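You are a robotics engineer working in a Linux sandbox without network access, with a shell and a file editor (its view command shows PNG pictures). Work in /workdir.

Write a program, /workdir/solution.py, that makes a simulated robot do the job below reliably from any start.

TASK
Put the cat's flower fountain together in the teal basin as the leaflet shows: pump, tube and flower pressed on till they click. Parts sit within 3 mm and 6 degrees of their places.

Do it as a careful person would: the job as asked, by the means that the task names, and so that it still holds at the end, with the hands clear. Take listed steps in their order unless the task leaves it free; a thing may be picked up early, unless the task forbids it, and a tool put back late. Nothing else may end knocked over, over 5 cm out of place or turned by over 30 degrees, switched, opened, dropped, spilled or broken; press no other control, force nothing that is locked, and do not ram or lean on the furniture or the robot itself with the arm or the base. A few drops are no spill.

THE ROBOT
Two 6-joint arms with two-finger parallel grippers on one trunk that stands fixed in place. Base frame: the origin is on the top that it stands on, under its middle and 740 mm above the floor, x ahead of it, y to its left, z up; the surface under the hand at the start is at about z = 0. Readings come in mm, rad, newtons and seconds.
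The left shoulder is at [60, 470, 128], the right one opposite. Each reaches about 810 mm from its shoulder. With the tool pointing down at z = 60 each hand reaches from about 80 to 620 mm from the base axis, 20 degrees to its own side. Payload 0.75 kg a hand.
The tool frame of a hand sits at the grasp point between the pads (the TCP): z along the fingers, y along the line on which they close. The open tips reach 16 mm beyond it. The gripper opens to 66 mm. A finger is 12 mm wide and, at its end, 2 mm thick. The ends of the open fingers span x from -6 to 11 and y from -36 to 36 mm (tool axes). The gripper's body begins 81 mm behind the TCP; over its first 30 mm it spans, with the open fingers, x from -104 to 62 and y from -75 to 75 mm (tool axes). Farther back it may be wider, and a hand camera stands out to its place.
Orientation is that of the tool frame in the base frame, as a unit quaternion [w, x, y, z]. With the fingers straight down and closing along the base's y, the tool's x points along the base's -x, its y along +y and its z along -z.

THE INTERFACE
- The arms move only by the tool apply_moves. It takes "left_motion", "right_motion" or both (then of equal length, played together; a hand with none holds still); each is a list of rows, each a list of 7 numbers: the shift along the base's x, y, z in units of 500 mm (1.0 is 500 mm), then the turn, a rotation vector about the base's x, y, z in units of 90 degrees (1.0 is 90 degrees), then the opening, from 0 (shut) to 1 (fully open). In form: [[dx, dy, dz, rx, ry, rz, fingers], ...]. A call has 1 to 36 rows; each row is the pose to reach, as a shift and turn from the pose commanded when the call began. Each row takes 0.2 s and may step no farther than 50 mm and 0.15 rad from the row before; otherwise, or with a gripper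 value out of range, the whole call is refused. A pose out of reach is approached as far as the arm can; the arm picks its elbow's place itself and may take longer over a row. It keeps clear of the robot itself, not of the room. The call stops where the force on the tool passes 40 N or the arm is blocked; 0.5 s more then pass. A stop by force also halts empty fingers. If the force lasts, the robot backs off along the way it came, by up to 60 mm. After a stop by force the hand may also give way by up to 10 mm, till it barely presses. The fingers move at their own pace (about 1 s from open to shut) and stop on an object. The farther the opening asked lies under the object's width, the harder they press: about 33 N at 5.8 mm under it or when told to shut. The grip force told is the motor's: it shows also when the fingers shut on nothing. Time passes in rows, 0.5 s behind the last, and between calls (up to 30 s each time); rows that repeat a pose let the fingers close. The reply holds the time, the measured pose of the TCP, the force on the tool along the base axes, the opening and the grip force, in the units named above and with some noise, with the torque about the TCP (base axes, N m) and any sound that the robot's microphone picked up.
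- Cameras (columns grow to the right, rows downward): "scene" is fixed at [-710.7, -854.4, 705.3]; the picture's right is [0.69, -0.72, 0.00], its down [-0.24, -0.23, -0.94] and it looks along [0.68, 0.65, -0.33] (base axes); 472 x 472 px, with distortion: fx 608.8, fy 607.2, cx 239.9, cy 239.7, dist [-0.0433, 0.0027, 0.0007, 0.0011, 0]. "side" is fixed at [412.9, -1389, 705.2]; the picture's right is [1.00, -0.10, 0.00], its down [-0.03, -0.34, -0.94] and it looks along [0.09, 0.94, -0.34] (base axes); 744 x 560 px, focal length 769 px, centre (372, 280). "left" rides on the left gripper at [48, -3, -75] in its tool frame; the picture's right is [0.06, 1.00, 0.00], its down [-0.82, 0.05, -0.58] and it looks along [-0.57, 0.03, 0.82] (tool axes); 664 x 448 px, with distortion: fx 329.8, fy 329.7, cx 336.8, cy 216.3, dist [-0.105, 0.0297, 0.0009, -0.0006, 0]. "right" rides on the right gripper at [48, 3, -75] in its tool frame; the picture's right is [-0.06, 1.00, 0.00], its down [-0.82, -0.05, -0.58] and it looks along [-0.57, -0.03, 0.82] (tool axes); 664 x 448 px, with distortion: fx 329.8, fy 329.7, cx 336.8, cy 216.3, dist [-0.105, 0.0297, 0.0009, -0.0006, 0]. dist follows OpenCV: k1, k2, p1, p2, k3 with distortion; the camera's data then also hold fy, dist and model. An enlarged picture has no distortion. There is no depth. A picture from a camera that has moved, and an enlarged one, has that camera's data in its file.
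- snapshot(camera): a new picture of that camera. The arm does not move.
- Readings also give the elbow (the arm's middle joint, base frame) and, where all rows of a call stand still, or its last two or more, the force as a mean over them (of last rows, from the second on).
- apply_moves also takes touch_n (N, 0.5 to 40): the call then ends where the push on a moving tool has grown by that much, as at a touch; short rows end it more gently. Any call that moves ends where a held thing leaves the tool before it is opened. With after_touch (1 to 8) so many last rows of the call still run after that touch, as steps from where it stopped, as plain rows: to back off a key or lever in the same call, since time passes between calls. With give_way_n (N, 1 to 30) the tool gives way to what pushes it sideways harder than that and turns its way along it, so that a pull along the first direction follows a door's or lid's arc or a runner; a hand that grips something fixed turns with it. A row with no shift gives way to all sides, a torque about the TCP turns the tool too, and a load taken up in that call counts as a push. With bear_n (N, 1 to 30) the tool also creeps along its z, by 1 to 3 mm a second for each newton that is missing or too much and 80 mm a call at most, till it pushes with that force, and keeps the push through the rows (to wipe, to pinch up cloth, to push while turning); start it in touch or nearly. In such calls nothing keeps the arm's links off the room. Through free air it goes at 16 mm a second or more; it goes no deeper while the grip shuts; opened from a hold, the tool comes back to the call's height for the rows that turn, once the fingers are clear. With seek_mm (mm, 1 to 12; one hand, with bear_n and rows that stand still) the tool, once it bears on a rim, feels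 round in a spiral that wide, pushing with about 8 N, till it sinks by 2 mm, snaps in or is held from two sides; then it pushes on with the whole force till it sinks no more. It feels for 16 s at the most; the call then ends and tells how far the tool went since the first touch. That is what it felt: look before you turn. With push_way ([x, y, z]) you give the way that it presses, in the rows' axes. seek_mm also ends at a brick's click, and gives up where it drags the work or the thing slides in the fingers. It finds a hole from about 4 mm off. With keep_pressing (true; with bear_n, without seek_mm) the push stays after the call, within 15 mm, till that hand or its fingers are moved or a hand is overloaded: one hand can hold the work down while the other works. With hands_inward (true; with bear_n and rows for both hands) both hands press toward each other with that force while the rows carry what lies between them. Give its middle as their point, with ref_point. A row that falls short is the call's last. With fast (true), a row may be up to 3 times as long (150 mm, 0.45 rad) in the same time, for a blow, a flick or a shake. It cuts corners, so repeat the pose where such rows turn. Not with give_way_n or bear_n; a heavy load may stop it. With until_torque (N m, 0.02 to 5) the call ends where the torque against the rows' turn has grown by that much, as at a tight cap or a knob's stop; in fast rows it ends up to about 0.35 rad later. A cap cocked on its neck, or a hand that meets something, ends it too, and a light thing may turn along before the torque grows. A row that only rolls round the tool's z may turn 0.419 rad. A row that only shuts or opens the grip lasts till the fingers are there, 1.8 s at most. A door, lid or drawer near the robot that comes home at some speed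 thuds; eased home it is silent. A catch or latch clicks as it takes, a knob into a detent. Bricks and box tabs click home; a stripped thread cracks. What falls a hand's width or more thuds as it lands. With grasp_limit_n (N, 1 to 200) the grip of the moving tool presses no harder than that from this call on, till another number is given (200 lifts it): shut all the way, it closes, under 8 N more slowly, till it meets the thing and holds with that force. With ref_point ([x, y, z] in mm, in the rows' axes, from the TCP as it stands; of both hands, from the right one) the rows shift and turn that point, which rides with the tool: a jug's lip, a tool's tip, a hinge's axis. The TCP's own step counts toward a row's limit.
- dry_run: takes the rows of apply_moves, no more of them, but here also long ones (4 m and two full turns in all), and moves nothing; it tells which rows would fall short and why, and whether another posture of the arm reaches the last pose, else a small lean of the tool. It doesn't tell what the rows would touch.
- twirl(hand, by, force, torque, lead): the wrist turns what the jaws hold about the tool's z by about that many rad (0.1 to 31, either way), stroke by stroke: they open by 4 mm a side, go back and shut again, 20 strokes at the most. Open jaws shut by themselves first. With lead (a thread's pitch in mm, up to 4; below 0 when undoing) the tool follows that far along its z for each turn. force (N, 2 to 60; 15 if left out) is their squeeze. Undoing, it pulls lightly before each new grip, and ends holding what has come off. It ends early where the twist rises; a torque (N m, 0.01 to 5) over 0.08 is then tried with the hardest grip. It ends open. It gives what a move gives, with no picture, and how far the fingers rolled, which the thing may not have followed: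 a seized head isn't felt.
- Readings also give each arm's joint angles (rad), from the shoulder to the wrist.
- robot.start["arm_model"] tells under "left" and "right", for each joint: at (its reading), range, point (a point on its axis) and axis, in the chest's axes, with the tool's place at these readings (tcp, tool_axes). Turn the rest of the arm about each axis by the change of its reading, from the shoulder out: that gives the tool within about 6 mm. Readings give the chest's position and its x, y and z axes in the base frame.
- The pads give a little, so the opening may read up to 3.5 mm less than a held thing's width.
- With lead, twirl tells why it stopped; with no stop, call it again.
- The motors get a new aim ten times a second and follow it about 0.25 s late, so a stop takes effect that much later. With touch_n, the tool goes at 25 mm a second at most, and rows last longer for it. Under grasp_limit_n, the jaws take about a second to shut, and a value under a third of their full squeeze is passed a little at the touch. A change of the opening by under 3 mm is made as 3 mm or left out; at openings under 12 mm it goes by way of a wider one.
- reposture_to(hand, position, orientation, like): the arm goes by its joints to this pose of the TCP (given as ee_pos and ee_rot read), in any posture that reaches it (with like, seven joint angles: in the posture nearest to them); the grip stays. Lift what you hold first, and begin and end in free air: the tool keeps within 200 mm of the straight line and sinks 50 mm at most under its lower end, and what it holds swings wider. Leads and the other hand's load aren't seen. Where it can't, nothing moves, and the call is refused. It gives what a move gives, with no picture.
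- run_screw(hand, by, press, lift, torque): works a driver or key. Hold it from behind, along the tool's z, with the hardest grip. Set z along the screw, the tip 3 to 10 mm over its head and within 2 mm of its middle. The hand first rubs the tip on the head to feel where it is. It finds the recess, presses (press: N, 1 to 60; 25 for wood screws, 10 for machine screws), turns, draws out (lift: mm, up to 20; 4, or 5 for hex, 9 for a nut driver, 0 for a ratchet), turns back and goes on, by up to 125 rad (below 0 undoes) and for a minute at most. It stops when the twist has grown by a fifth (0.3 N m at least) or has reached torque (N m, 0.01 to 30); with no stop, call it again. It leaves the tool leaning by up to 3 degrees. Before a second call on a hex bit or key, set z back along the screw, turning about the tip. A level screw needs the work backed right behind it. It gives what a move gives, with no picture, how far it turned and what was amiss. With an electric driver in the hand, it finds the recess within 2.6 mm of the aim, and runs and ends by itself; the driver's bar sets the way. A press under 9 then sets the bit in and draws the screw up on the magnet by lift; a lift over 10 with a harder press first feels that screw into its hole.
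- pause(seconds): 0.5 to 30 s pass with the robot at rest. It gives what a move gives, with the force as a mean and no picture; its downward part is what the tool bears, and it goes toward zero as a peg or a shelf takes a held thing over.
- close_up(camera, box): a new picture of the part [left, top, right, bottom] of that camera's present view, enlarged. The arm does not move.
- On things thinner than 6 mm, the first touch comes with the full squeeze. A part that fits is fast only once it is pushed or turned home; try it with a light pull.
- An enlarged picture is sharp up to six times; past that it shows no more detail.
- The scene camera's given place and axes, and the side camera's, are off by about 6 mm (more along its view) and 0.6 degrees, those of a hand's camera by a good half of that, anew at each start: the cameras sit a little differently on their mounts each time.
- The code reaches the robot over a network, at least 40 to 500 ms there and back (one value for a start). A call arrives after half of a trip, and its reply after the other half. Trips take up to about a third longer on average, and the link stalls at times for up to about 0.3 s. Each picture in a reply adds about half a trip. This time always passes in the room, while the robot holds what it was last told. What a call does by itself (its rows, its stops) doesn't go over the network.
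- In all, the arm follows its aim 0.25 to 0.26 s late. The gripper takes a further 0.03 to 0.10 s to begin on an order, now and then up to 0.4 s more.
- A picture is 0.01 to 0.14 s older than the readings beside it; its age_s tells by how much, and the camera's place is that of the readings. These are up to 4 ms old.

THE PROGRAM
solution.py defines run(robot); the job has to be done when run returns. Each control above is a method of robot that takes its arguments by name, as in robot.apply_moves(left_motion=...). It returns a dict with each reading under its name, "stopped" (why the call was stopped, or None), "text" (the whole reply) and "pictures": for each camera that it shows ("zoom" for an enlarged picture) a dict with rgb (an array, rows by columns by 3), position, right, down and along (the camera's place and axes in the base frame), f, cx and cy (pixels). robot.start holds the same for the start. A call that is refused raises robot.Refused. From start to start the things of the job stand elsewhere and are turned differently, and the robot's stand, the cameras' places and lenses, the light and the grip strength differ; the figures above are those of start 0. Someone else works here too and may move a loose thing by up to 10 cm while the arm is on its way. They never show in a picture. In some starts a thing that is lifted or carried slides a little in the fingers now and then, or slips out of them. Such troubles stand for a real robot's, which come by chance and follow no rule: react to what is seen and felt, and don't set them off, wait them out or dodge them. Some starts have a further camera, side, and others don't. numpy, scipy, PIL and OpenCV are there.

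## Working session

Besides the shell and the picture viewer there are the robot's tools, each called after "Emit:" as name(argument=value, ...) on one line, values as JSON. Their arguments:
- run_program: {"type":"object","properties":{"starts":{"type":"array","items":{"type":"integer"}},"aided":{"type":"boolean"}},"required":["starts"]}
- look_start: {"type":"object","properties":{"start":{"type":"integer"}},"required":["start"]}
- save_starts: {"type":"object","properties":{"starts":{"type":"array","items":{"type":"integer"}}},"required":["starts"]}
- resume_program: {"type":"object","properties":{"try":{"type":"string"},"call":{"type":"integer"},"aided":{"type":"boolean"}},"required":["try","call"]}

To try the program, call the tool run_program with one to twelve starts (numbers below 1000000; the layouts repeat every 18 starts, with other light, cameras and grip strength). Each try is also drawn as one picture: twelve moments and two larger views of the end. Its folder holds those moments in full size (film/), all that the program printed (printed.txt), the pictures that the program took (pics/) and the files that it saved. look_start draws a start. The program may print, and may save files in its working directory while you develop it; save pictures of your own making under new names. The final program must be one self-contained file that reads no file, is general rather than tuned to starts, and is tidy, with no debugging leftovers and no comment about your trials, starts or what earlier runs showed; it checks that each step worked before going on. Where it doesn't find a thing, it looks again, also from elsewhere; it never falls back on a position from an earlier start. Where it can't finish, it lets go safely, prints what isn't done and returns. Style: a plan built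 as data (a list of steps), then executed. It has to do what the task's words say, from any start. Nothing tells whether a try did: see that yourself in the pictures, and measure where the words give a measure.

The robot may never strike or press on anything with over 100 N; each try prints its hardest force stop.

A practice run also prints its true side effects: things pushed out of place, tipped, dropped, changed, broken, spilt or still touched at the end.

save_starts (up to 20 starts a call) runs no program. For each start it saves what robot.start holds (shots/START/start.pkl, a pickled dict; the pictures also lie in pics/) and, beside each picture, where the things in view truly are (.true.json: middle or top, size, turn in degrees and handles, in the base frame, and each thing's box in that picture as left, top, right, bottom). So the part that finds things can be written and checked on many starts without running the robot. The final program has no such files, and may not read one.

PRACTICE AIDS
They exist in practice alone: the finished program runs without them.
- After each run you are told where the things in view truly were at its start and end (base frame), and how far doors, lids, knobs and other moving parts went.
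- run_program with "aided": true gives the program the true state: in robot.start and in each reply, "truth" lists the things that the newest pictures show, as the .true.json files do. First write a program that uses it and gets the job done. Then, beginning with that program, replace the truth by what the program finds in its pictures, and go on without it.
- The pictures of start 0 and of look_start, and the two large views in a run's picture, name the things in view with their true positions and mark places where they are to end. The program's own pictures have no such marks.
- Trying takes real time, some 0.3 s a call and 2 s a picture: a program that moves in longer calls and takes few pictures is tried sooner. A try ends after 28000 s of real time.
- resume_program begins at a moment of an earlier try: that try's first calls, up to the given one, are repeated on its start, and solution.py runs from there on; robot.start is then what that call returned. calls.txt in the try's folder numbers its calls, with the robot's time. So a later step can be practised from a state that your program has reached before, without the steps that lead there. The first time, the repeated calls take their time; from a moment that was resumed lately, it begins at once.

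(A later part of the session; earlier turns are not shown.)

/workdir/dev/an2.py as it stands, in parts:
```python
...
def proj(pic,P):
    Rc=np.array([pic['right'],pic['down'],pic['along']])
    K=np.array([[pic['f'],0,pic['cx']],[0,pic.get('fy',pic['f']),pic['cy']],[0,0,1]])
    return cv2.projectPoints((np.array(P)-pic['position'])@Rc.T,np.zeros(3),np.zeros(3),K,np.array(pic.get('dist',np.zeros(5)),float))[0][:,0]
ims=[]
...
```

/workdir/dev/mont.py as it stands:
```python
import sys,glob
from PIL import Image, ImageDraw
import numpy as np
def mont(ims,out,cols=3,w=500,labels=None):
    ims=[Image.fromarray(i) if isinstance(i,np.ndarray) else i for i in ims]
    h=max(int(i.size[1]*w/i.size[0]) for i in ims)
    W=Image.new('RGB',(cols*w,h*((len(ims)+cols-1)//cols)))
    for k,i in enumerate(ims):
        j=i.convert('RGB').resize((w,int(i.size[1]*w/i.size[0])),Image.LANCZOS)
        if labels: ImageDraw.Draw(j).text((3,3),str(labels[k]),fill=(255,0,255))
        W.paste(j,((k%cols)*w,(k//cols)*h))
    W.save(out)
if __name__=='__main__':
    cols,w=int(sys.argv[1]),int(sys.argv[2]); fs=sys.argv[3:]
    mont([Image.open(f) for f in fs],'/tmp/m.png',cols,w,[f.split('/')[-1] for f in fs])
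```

View /tmp/m.png

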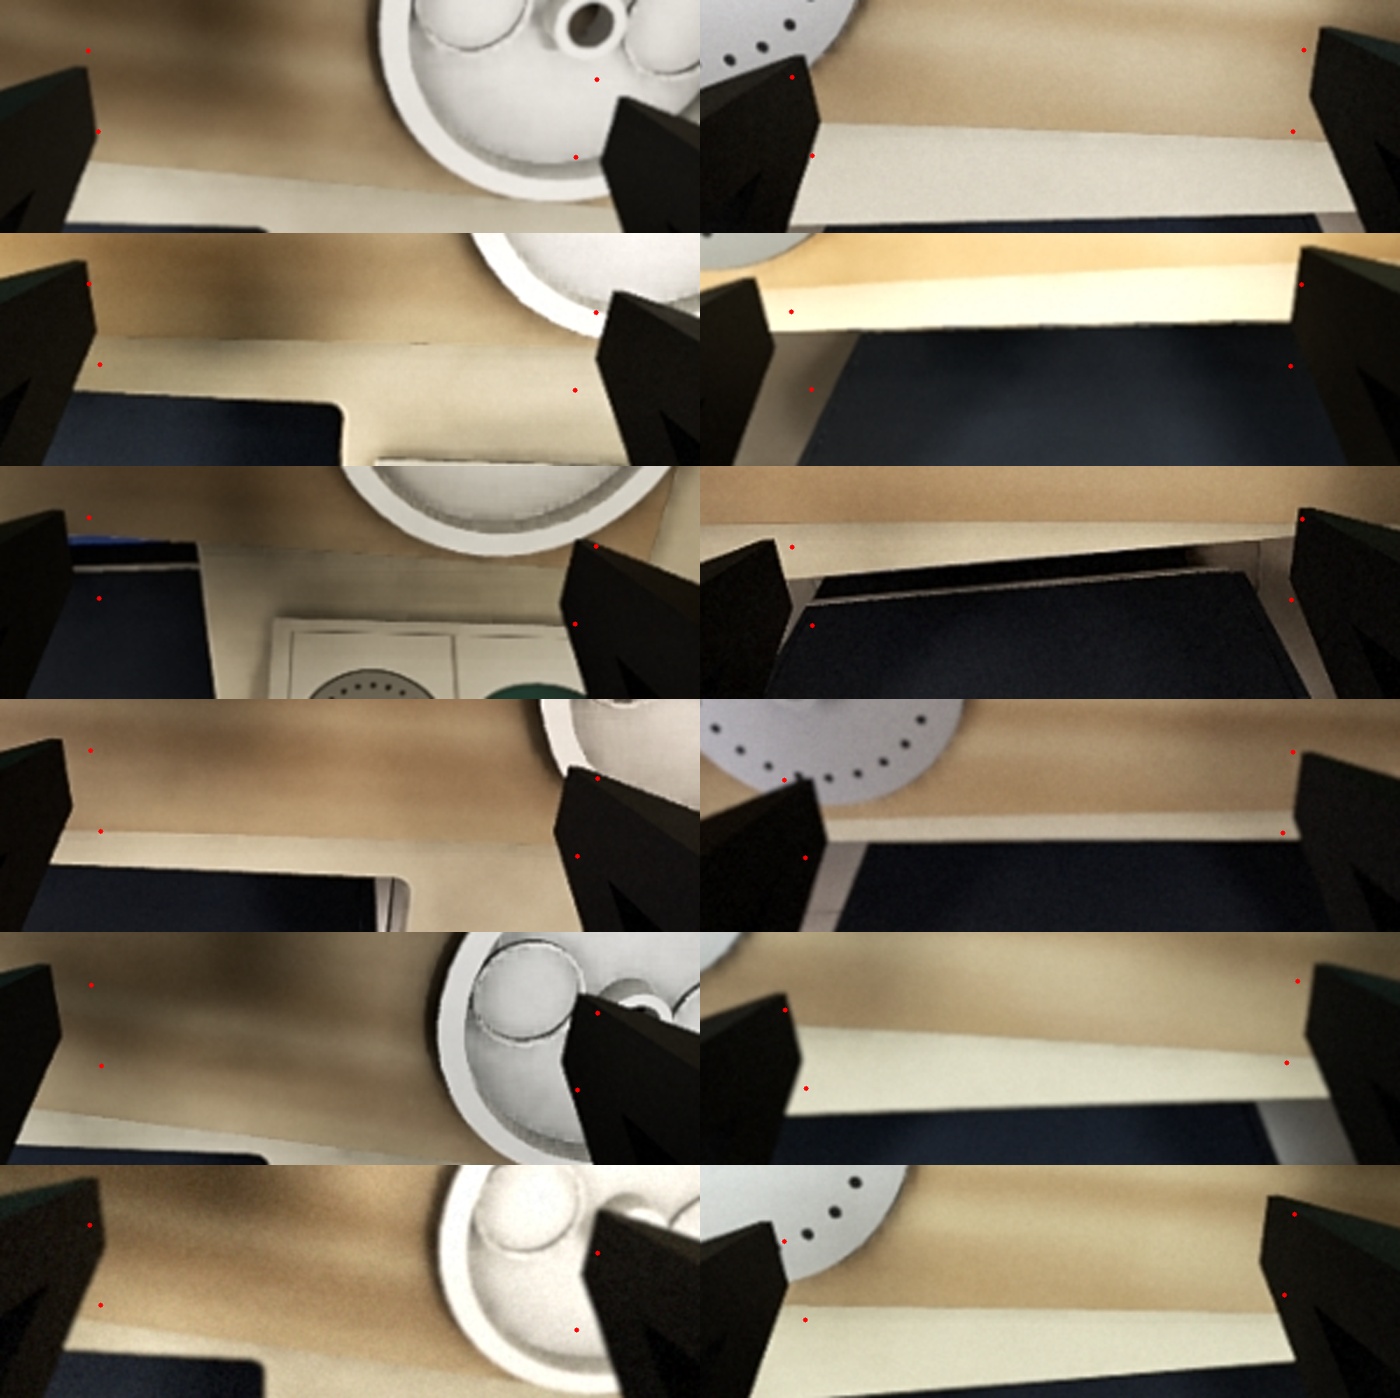

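```bash
cd /workdir; cat > dev/p0_head.py <<'E'
"""Assemble the cat's flower fountain with two arms, guided by the hand cameras."""
from collections import namedtuple

import cv2
import numpy as np
from scipy.spatial.transform import Rotation

X, Y, Z = np.eye(3)
DOWN = np.diag([-1.0, 1.0, -1.0])   # tool axes with the fingers straight down


# ---------------------------------------------------------------- geometry

def unit(v):
    return v / np.linalg.norm(v, axis=-1, keepdims=True)


def turn(rotvec):
    return Rotation.from_rotvec(rotvec).as_matrix()


def rotvec(matrix):
    return Rotation.from_matrix(matrix).as_rotvec()


def swing(a, b):
    """The shortest turn that takes direction a to direction b."""
    axis = np.cross(a, b)
    return turn(axis / max(np.linalg.norm(axis), 1e-12) * angle(a, b))


def angle(a, b):
    return np.arctan2(np.linalg.norm(np.cross(a, b)), a @ b)


def across(v, axis):
    """The part of v at right angles to the axis."""
    return v - (v @ axis) * axis


class Pose(namedtuple("Pose", "p R")):
    """A place in mm and a set of axes (the columns of R)."""

    def at(self, points):
        return np.asarray(points, float) @ self.R.T + self.p

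    def local(self, points):
        return (np.asarray(points, float) - self.p) @ self.R

    def __mul__(self, other):
        return Pose(self.at(other.p), self.R @ other.R)

    def inv(self):
        return Pose(-self.p @ self.R, self.R.T)

    def shifted(self, by):
        return Pose(self.p + by, self.R)

    @property
    def axis(self):
        return self.R[:, 2]

E
cat > dev/p1_shapes.py <<'E'

# ---------------------------------------------------------------- the parts' shapes

class Shape:
    """A turned part: its section as (radius, height) and the edges that show on it.

    arcs: (radius, height[, centre x, centre y[, first angle, last angle]]).
    walls: (radius, bottom, top) of cylinders whose outline shows.
    """

    def __init__(self, section, arcs, walls=(), repeat=0):
        self.section = np.array(section, float)
        self.arcs = [tuple(a) + (0, 0, 0, 2 * np.pi)[len(a) - 2:] for a in arcs]
        self.walls = walls
        self.repeat = repeat   # how often it looks the same in a full turn; 0 if always
        self.radius, self.height = self.section.max(axis=0)

    def edges(self, eye, gap):
        """Points on the edges seen from the eye (own axes), their tangents and edge numbers."""
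        points, tangents = [], []
        for r, z, cx, cy, a0, a1 in self.arcs:
            n = max(6, int(r * (a1 - a0) / gap))
            a = a0 + (np.arange(n) + 0.5) * (a1 - a0) / n
            points.append(np.c_[cx + r * np.cos(a), cy + r * np.sin(a), np.full(n, z)])
            tangents.append(np.c_[-np.sin(a), np.cos(a), np.zeros(n)])
        for r, z0, z1 in self.walls:
            away = np.hypot(eye[0], eye[1])
            n = max(2, int((z1 - z0) / gap * away / np.linalg.norm(eye))) if away > 1.2 * r else 0
            z = z0 + (np.arange(n) + 0.5) * (z1 - z0) / max(n, 1)
            for side in (-1, 1):
                a = np.arctan2(eye[1], eye[0]) + side * np.arccos(min(1, r / max(away, 1e-6)))
                points.append(np.c_[np.full(n, r * np.cos(a)), np.full(n, r * np.sin(a)), z])
                tangents.append(np.tile(Z, (n, 1)))
        number = np.concatenate([np.full(len(p), i) for i, p in enumerate(points)])
        points, tangents = np.vstack(points), np.vstack(tangents)
        free = ~self.hides(points, eye, 2.5)
        return points[free], tangents[free], number[free]

    def hides(self, points, eye, skin=0.5):
        """Whether the part stands between each point and the eye (own axes)."""
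        ray = eye - points
        reach = np.linalg.norm(ray, axis=1)
        ray = ray / reach[:, None]
        dd = ray[:, 0] ** 2 + ray[:, 1] ** 2
        pd = points[:, 0] * ray[:, 0] + points[:, 1] * ray[:, 1]
        pp = points[:, 0] ** 2 + points[:, 1] ** 2
        hit = np.zeros(len(points), bool)
        with np.errstate(divide="ignore", invalid="ignore"):
            for (r0, z0), (r1, z1) in zip(self.section, self.section[1:]):
                if z0 == z1:
                    t = (z0 - points[:, 2]) / ray[:, 2]
                    rr = pp + 2 * pd * t + dd * t * t
                    hit |= (t > 0.2 * skin) & (t < reach) & ((rr - r0 * r0) * (rr - r1 * r1) <= 0)
                    continue
                slope = (r1 - r0) / (z1 - z0)
                u, v = r0 + slope * (points[:, 2] - z0), slope * ray[:, 2]
                a, b, c = dd - v * v, pd - u * v, pp - u * u
                root = np.sqrt(b * b - a * c)
                for t in ((-b - root) / a, (-b + root) / a):
                    z = points[:, 2] + t * ray[:, 2]
                    hit |= (t > 0.2 * skin) & (t < reach) & ((z - z0) * (z - z1) <= 0)
        return hit

E
cat > dev/p2_view.py <<'E'

# ---------------------------------------------------------------- pictures and edge fitting

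def camera_pose(pic):
    axes = np.array([pic["right"], pic["down"], pic["along"]], float).T
    return Pose(np.array(pic["position"], float), Rotation.from_matrix(axes).as_matrix())


class View:
    """A picture with its camera, and the things known to block its sight."""

    def __init__(self, pic, camera=None):
        self.camera = camera or camera_pose(pic)
        self.rgb = np.asarray(pic["rgb"])[:, :, :3]
        self.size = np.array(self.rgb.shape[1::-1])
        self.f = np.array([pic["f"], pic.get("fy") or pic["f"]], float)
        self.centre = np.array([pic["cx"], pic["cy"]], float) - 0.5
        dist = pic.get("dist")
        self.dist = np.zeros(4) if dist is None else np.array(dist, float)[:4]
        self.tone = np.log(self.rgb.astype(np.float32) + 25) * 100
        self.covered = np.zeros(self.rgb.shape[:2], np.uint8)
        self.blockers = []

    def project(self, points):
        v = self.camera.local(points)
        depth = np.maximum(v[..., 2], 1e-3)
        x, y = v[..., 0] / depth, v[..., 1] / depth
        k1, k2, p1, p2 = self.dist
        rr = np.minimum(x * x + y * y, 4)
        gain = 1 + k1 * rr + k2 * rr * rr
        u = x * gain + 2 * p1 * x * y + p2 * (rr + 2 * x * x)
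        w = y * gain + p1 * (rr + 2 * y * y) + 2 * p2 * x * y
        return np.stack([u, w], axis=-1) * self.f + self.centre

    def ray(self, pixels):
        matrix = np.array([[self.f[0], 0, self.centre[0]], [0, self.f[1], self.centre[1]], [0, 0, 1]])
        xy = cv2.undistortPoints(np.array(pixels, float).reshape(-1, 1, 2), matrix, self.dist)[:, 0]
        return unit(np.c_[xy, np.ones(len(xy))] @ self.camera.R.T)

    def scale(self, point):
        """Pixels per mm at a point."""
        return self.f[0] / max(self.camera.local(point)[2], 30.0)

    def shows(self, pixels):
        inside = ((pixels > 3) & (pixels < self.size - 4)).all(axis=-1)
        return inside & (self.read(self.covered, pixels) == 0)

    def read(self, image, pixels):
        index = np.clip(np.rint(pixels), 0, self.size - 1).astype(int)
        return image[index[..., 1], index[..., 0]]

    def blocked(self, points):
        hidden = np.zeros(len(points), bool)
        for shape, pose in self.blockers:
            hidden |= shape.hides(pose.local(points), pose.local(self.camera.p))
        return hidden

    def outline(self, shape, pose, gap=4.0):
        """The shape's edge points in sight: own points, pixels, normals and edge numbers."""
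        gap = max(gap / self.scale(pose.p), 0.5)
        own, tangents, number = shape.edges(pose.local(self.camera.p), gap)
        points = pose.at(own)
        pixels = self.project(points)
        along = self.project(pose.at(own + 0.05 * tangents)) - pixels
        normals = np.c_[along[:, 1], -along[:, 0]] / (np.linalg.norm(along, axis=1)[:, None] + 1e-12)
        keep = self.shows(pixels) & ~self.blocked(points)
        return own[keep], pixels[keep], normals[keep], number[keep]

    def contrast(self, pixels, normals, reach):
        """Edge strength along each normal, in half-pixel steps out to either side."""
        steps = np.arange(-2 * reach - 6, 2 * reach + 7) / 2
        side = np.c_[-normals[:, 1], normals[:, 0]]
        total = 0
        for k in (-2, -1, 0, 1, 2):
            grid = (pixels + k * side)[:, None] + steps[None, :, None] * normals[:, None]
            total = total + cv2.remap(self.tone, grid.astype(np.float32), None, cv2.INTER_LINEAR,
                                      borderMode=cv2.BORDER_REPLICATE) / 5
        slope = cv2.sepFilter2D(total, -1, SLOPE, np.ones(1, np.float32))
        return steps[5:-5], np.sqrt((slope[:, 5:-5] ** 2).mean(axis=2))

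    def nearest_edges(self, pixels, normals, spread):
        """For each point the offset of the likeliest edge along its normal, and its clearness."""
        steps, strength = self.contrast(pixels, normals, int(np.ceil(2.5 * spread)))
        left, mid, right = strength[:, :-2], strength[:, 1:-1], strength[:, 2:]
        clear = np.where((mid >= left) & (mid > right), mid ** 2 / (mid ** 2 + FAINT ** 2), 0)
        best = np.argmax(clear * np.exp(-0.5 * (steps[1:-1] / spread) ** 2), axis=1)
        rows = np.arange(len(best))
        a, b, c = left[rows, best], mid[rows, best], right[rows, best]
        fine = np.clip(0.5 * (a - c) / np.minimum(a - 2 * b + c, -1e-6), -0.5, 0.5)
        return steps[1:-1][best] + 0.5 * fine, clear[rows, best]


_taps = np.arange(-5, 6) / 2
SLOPE = (_taps * np.exp(-0.5 * (_taps / 0.7) ** 2)).astype(np.float32)
SLOPE /= SLOPE @ _taps.astype(np.float32)
FAINT = 3.0   # the edge strength that counts half

Fit = namedtuple("Fit", "pose score seen doubt")


def refine(views, shape, pose, loose, prior=None, spread=2.0):
    """Fit a shape's edges to the pictures.

    loose: how far the prior pose may be off, along and about its own axes (mm, degrees).
    """
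    prior = prior or pose
    stiff = 1 / np.r_[loose[:3], np.radians(loose[3:])]
    frame = np.kron(np.eye(2), prior.R.T) * stiff[:, None]
    for span in np.r_[np.geomspace(spread, 0.3, 6), 0.3, 0.3]:
        rows, misses, weights, agree, seen = [], [], [], [], 0.0
        for view in views:
            own, pixels, normals, _ = view.outline(shape, pose)
            if len(own) < 6:
                continue
            scale = view.scale(pose.p)
            width = max(span * scale, 0.9)
            offset, clear = view.nearest_edges(pixels, normals, width)
            arm = own @ pose.R.T
            grad = np.stack([((view.project(arm + pose.p + 0.01 * e) - pixels) * normals).sum(1) / 0.01
                             for e in np.eye(3)], axis=1)
            noise = max(0.35, 0.1 * scale) * np.sqrt(max(len(own), 30) / 30)
            rows.append(np.c_[grad, np.cross(arm, grad)] / width)
            misses.append(offset / width)
            weights.append(clear * (width / noise) ** 2)
            agree.append(clear * np.exp(-0.5 * (offset / max(0.9, 0.35 * scale)) ** 2))
            seen = max(seen, len(own) * max(4 / scale, 0.5))
        if not rows:
            return Fit(pose, 0.0, 0.0, np.inf)
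        rows, misses, weights = np.vstack(rows), np.concatenate(misses), np.concatenate(weights)
        back = np.r_[prior.p - pose.p, rotvec(prior.R @ pose.R.T)]
        step = np.zeros(6)
        for _ in range(4):
            w = weights / (1 + ((misses - rows @ step) / 0.8) ** 2) ** 2
            info = rows.T @ (rows * w[:, None]) + frame.T @ frame
            step = np.linalg.solve(info, rows.T @ (w * misses) + frame.T @ frame @ back)
        pose = Pose(pose.p + step[:3], turn(step[3:]) @ pose.R)
    doubt = np.sqrt(np.diag(np.linalg.inv(info)))
    return Fit(pose, float(np.concatenate(agree).mean()), seen, doubt)

E
cat > dev/vt.py <<'E'
import sys,pickle,json,glob
sys.path.insert(0,'/workdir/dev')
import numpy as np
np.set_printoptions(suppress=True,linewidth=200,precision=2)
for f in sorted(glob.glob('/workdir/dev/p[0-9]_*.py')): exec(compile(open(f).read(),f,'exec'))
from mont import mont
def draw(view,items,k=1,crop=None):
    im=cv2.resize(view.rgb,None,fx=k,fy=k,interpolation=cv2.INTER_CUBIC)
    allp=[]
    for n,(shape,pose) in enumerate(items):
        own,px,nr,num=view.outline(shape,pose,gap=6)
        allp.append(px)
        for u,v in px: cv2.circle(im,(int(((u+.5)*k-.5)*8),int(((v+.5)*k-.5)*8)),6,[(255,0,0),(255,0,255),(0,255,0)][n%3],-1,cv2.LINE_AA,3)
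    if crop is not None and len(np.vstack(allp)):
        a=np.vstack(allp); lo=np.maximum(a.min(0)-crop,0)*k; hi=(a.max(0)+crop)*k
        im=im[int(lo[1]):int(hi[1]),int(lo[0]):int(hi[0])]
    return im
def truth(s):
    th={}
    for f in sorted(glob.glob(f'/workdir/shots/{s}/pics/*.true.json')):
        for t in json.load(open(f))['things']: th[(t['name'],tuple(t['centre']))]=t
    return list(th.values())
SHORT={'fountain basin':'basin','foam collar':'collar','filter dish':'dish','charcoal pod':'pod','drinking disc':'disc','fountain pump':'pump','riser tube':'tube','flower spout':'flower'}
def tposes(things):
    return [(SHORT[t['name']],Pose(np.array([t['centre'][0],t['centre'][1],t['foot_top_z'][0]],float),turn(Z*np.radians(t['yaw'])))) for t in things if t['name'] in SHORT]
E
cat > dev/sh4.py <<'E'
from vt import *
log=pickle.load(open('runs/004_start8/log.pkl','rb'))
z=[(t,r['pictures']['zoom']) for t,r,c in log if 'zoom' in r.get('pictures',{})]
ims=[]
for i in (4,12,7,15,5,11):
    p=z[i][1]; a=p['rgb']
    if a.shape[1]>500: a=a[:,92:652]
    ims.append((255*(a/255.)**.75).astype(np.uint8))
mont(ims,'/tmp/m.png',3,560)
E
python3 dev/sh4.py
```

```text
(no output)
```

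View /tmp/m.png

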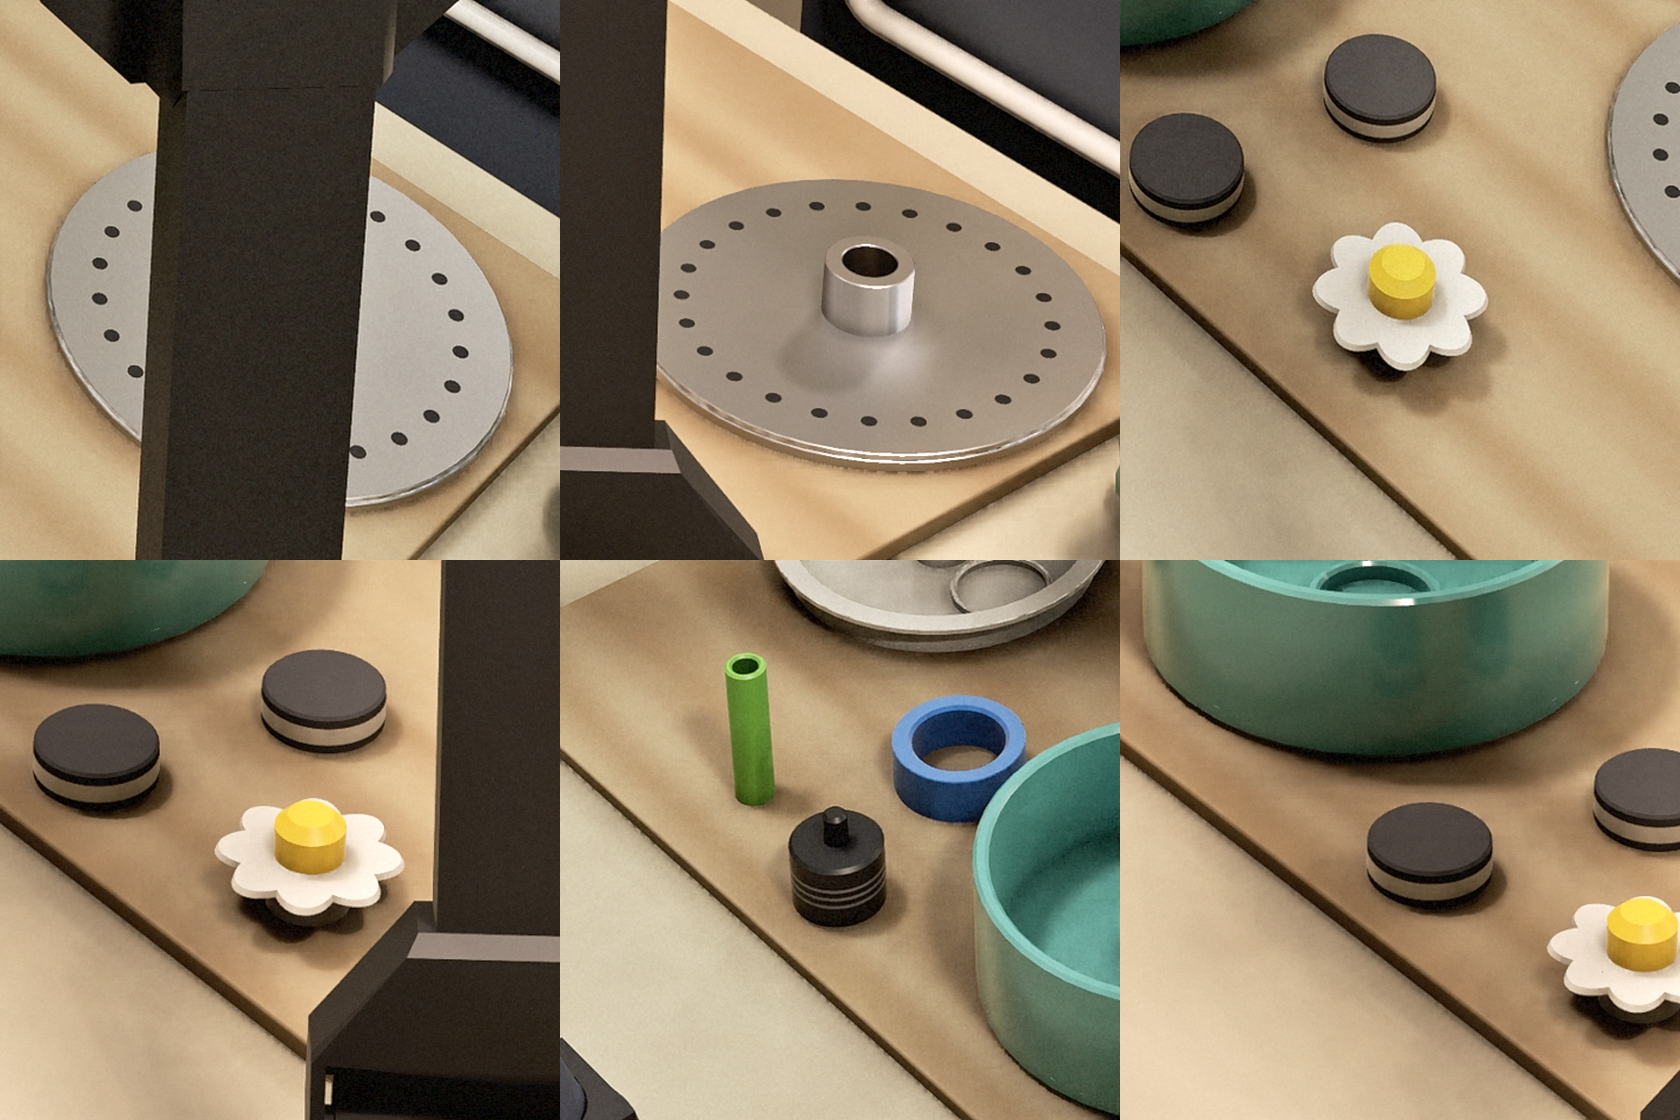

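```bash
cd /workdir; cat >> dev/p2_view.py <<'E'

def edge_maps(view, slack):
    """For eight directions: how clear an edge lies within slack pixels of each pixel."""
    if slack not in view.maps:
        smooth = cv2.GaussianBlur(view.tone, (0, 0), 0.9)
        gx, gy = (cv2.Sobel(smooth, -1, i, 1 - i, scale=1 / 8) for i in (1, 0))
        xx, xy, yy = (gx * gx).mean(2), (gx * gy).mean(2), (gy * gy).mean(2)
        disc = cv2.getStructuringElement(cv2.MORPH_ELLIPSE, (2 * slack + 1,) * 2)
        maps = []
        for a in np.arange(8) * np.pi / 4:
            power = np.maximum((xx - yy) * np.cos(a) + 2 * xy * np.sin(a) - 0.6 * (xx + yy), 0) * 2.5
            clear = (power / (power + (1.5 * FAINT) ** 2)).astype(np.float32)
            maps.append(cv2.GaussianBlur(cv2.dilate(clear, disc), (0, 0), 0.5 + 0.5 * slack))
        view.maps[slack] = np.stack(maps)
    return view.maps[slack]


def match(view, shape, pose, shifts, step):
    """How well the edges agree when the shape is moved by each of the shifts."""
    covered, view.covered = view.covered, np.zeros_like(view.covered)
    own, _, normals, _ = view.outline(shape, pose, gap=5.0, anywhere=True)
    view.covered = covered
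    if len(own) < 6:
        return np.zeros(len(shifts))
    thin = slice(None, None, len(own) // 160 + 1)
    way = np.rint(np.arctan2(normals[thin, 1], normals[thin, 0]) * 8 / np.pi).astype(int) % 8
    maps = edge_maps(view, int(np.clip(round(0.4 * step * view.scale(pose.p)), 0, 6)))
    pixels = view.project(pose.at(own[thin]) + shifts[:, None])
    index = np.clip(np.rint(pixels), 0, view.size - 1).astype(int)
    shown = view.shows(pixels)
    return (maps[way, index[..., 1], index[..., 0]] * shown).sum(1) / (shown.sum(1) + 0.1 * len(way))


def grid(reach, step):
    axes = [np.arange(-int(r / step), int(r / step) + 1) * step for r in reach]
    return np.stack(np.meshgrid(*axes, indexing="ij"), axis=-1).reshape(-1, 3)


def locate(views, shape, guess, loose, starts=4):
    """Search about the guess, fit from the best few places and keep the best fit."""
    reach = 2.5 * np.array(loose[:3], float)
    step = max(1.0, (np.prod(2 * reach + 1) / 2500) ** (1 / 3))
    shifts = grid(reach, step) @ guess.R.T
    score = sum(match(view, shape, guess, shifts, step) for view in views)
    fits = []
    for _ in range(starts):
        best = shifts[np.argmax(score)]
        score[np.linalg.norm(shifts - best, axis=1) < 2.1 * step] = -1
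        fit = refine(views, shape, guess.shifted(best), loose, guess, spread=step)
        off = guess.local(fit.pose.p) / loose[:3]
        fits.append((fit.score - 0.005 * off @ off, fit))
    return max(fits, key=lambda pair: pair[0])[1]

E
python3 - <<'E'
s=open('/workdir/dev/p2_view.py').read()
s=s.replace("self.blockers = []\n","self.blockers = []\n        self.maps = {}\n")
s=s.replace("def outline(self, shape, pose, gap=4.0):","def outline(self, shape, pose, gap=4.0, anywhere=False):")
s=s.replace("keep = self.shows(pixels) & ~self.blocked(points)","keep = (anywhere | self.shows(pixels)) & ~self.blocked(points)")
s=s.replace("""    covered, view.covered = view.covered, np.zeros_like(view.covered)
""","").replace("""    view.covered = covered
""","")
open('/workdir/dev/p2_view.py','w').write(s)
E
cat > dev/shapes0.py <<'E'
def mk():
    S={}
    S['basin']=Shape([(0,0),(80,0),(80,61),(79,62),(76,62),(75,61),(75,4),(23,4),(23,10),(21,10),(19.5,8.5),(19.5,4),(0,4)],
      [(80,0),(80,61),(75,61),(75,4),(23,10),(21,10),(19.5,4)],[(80,0,61)])
    S['pump']=Shape([(0,0),(19,0),(19,29),(18,30),(5,30),(5,43),(4,44),(0,44)],[(19,0),(19,29),(5,43)],[(19,0,29),(5,30,43)])
    S['collar']=Shape([(20,0),(28,0),(28,22),(21.5,22),(20,20.5),(20,0)],[(28,0),(28,22),(20,20.5),(20,0)],[(28,0,22)])
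    S['tube']=Shape([(5.3,0),(8.5,0),(8.5,68),(5.3,68),(5.3,0)],[(8.5,0),(8.5,67.5),(5.3,67)],[(8.5,0,67.5)])
    S['dish']=Shape([(9,0),(73,0),(73,17),(80,17),(80,20),(70,20),(70,3),(13.5,3),(13.5,20),(9,20),(9,0)],
      [(80,20),(70,20),(13.5,20),(9,20)]+[(r,6,x,0) for x in(-42,42) for r in (21,23.5)],[(13.5,3,20)],2)
    S['pod']=Shape([(0,0),(20,0),(20,13),(19,14),(0,14)],[(20,0),(20,13),(20,10),(20,4)],[(20,0,13)])
    S['disc']=Shape([(9,0),(80,0),(80,7),(14,7),(14,26),(9,26),(9,0)],[(80,7),(14,26),(9,26)]+[(2.5,7,62*np.cos(a),62*np.sin(a)) for a in np.arange(24)*np.pi/12],[(14,7,26)],24)
    S['flower']=Shape([(8.5,0),(13,0),(13,14),(24,14),(24,17),(10,17),(10,28),(6.5,32),(0,32)],[(10,17),(10,28),(6.5,32)]+[(8,17,19*np.cos(a),19*np.sin(a),a-1.2,a+1.2) for a in np.arange(8)*np.pi/4],[(10,17,28)],8)
    return S
E
cat > dev/sh5.py <<'E'
from vt import *
exec(open('dev/shapes0.py').read()); S=mk()
log=pickle.load(open('runs/004_start8/log.pkl','rb'))
z=[(t,r['pictures']['zoom']) for t,r,c in log if 'zoom' in r.get('pictures',{})]
T={}
for n,p in tposes(truth(8)): T.setdefault(n,p)
ims=[];lab=[]
for i in map(int,sys.argv[1:]):
    n=SHORT[z[i][0]]; v=View(z[i][1])
    loose=np.array([10,10,4,3,3,3.]) if i>15 else np.array([10,10,1,.5,.5,.5])
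    f=locate([v],S[n],T[n],loose)
    f=refine([v],S[n],f.pose,loose,T[n],1.)
    print(i,n,f.pose.p-T[n].p,np.degrees(rotvec(f.pose.R@T[n].R.T)),round(f.score,2))
    im=draw(v,[(S[n],f.pose)],2,8); ims.append(cv2.resize(im,(500,int(500*im.shape[0]/im.shape[1])))[:500]); lab.append(f'{i} {n}')
mont(ims,'/tmp/m.png',4,500,lab)
E
time python3 dev/sh5.py 16 19 23 26 29 31 34 38 2 15 12 5
```

```text
16 dish [ 1.88 -2.25  0.27] [-0.88 -0.17 -1.7 ] 0.55
19 tube [ 2.44 -3.13  5.73] [-0.06 -1.    0.  ] 0.9
23 pump [ 2.31 -4.79  3.11] [-0.16 -1.26  0.  ] 0.88
26 collar [ 2.38 -6.08  3.31] [ 0.14  0.21 -0.  ] 0.81
29 basin [ 2.22 -5.94  6.91] [-0.21 -0.31 -0.  ] 0.66
31 disc [ 1.58  1.35 -1.85] [-0.99 -1.18 -1.11] 0.54
34 flower [-3.16  2.88 12.42] [ 0.77 -0.16 -1.31] 0.78
38 pod [0.51 2.92 2.95] [ -0.04 -11.9    0.01] 0.92
2 dish [-11.55  -9.62  -0.7 ] [-0.81  0.32  0.46] 0.61
15 flower [ 2.68 -7.79  0.06] [ 0.89 -0.45 -0.22] 0.5
12 disc [  0.91 -11.    -0.63] [-0.36  0.59 -0.37] 0.56
5 pump [-7.93 -5.57 -0.91] [-0.54  0.58 -0.  ] 0.73
real	0m4.402s
user	0m4.346s
sys	0m0.250s
```

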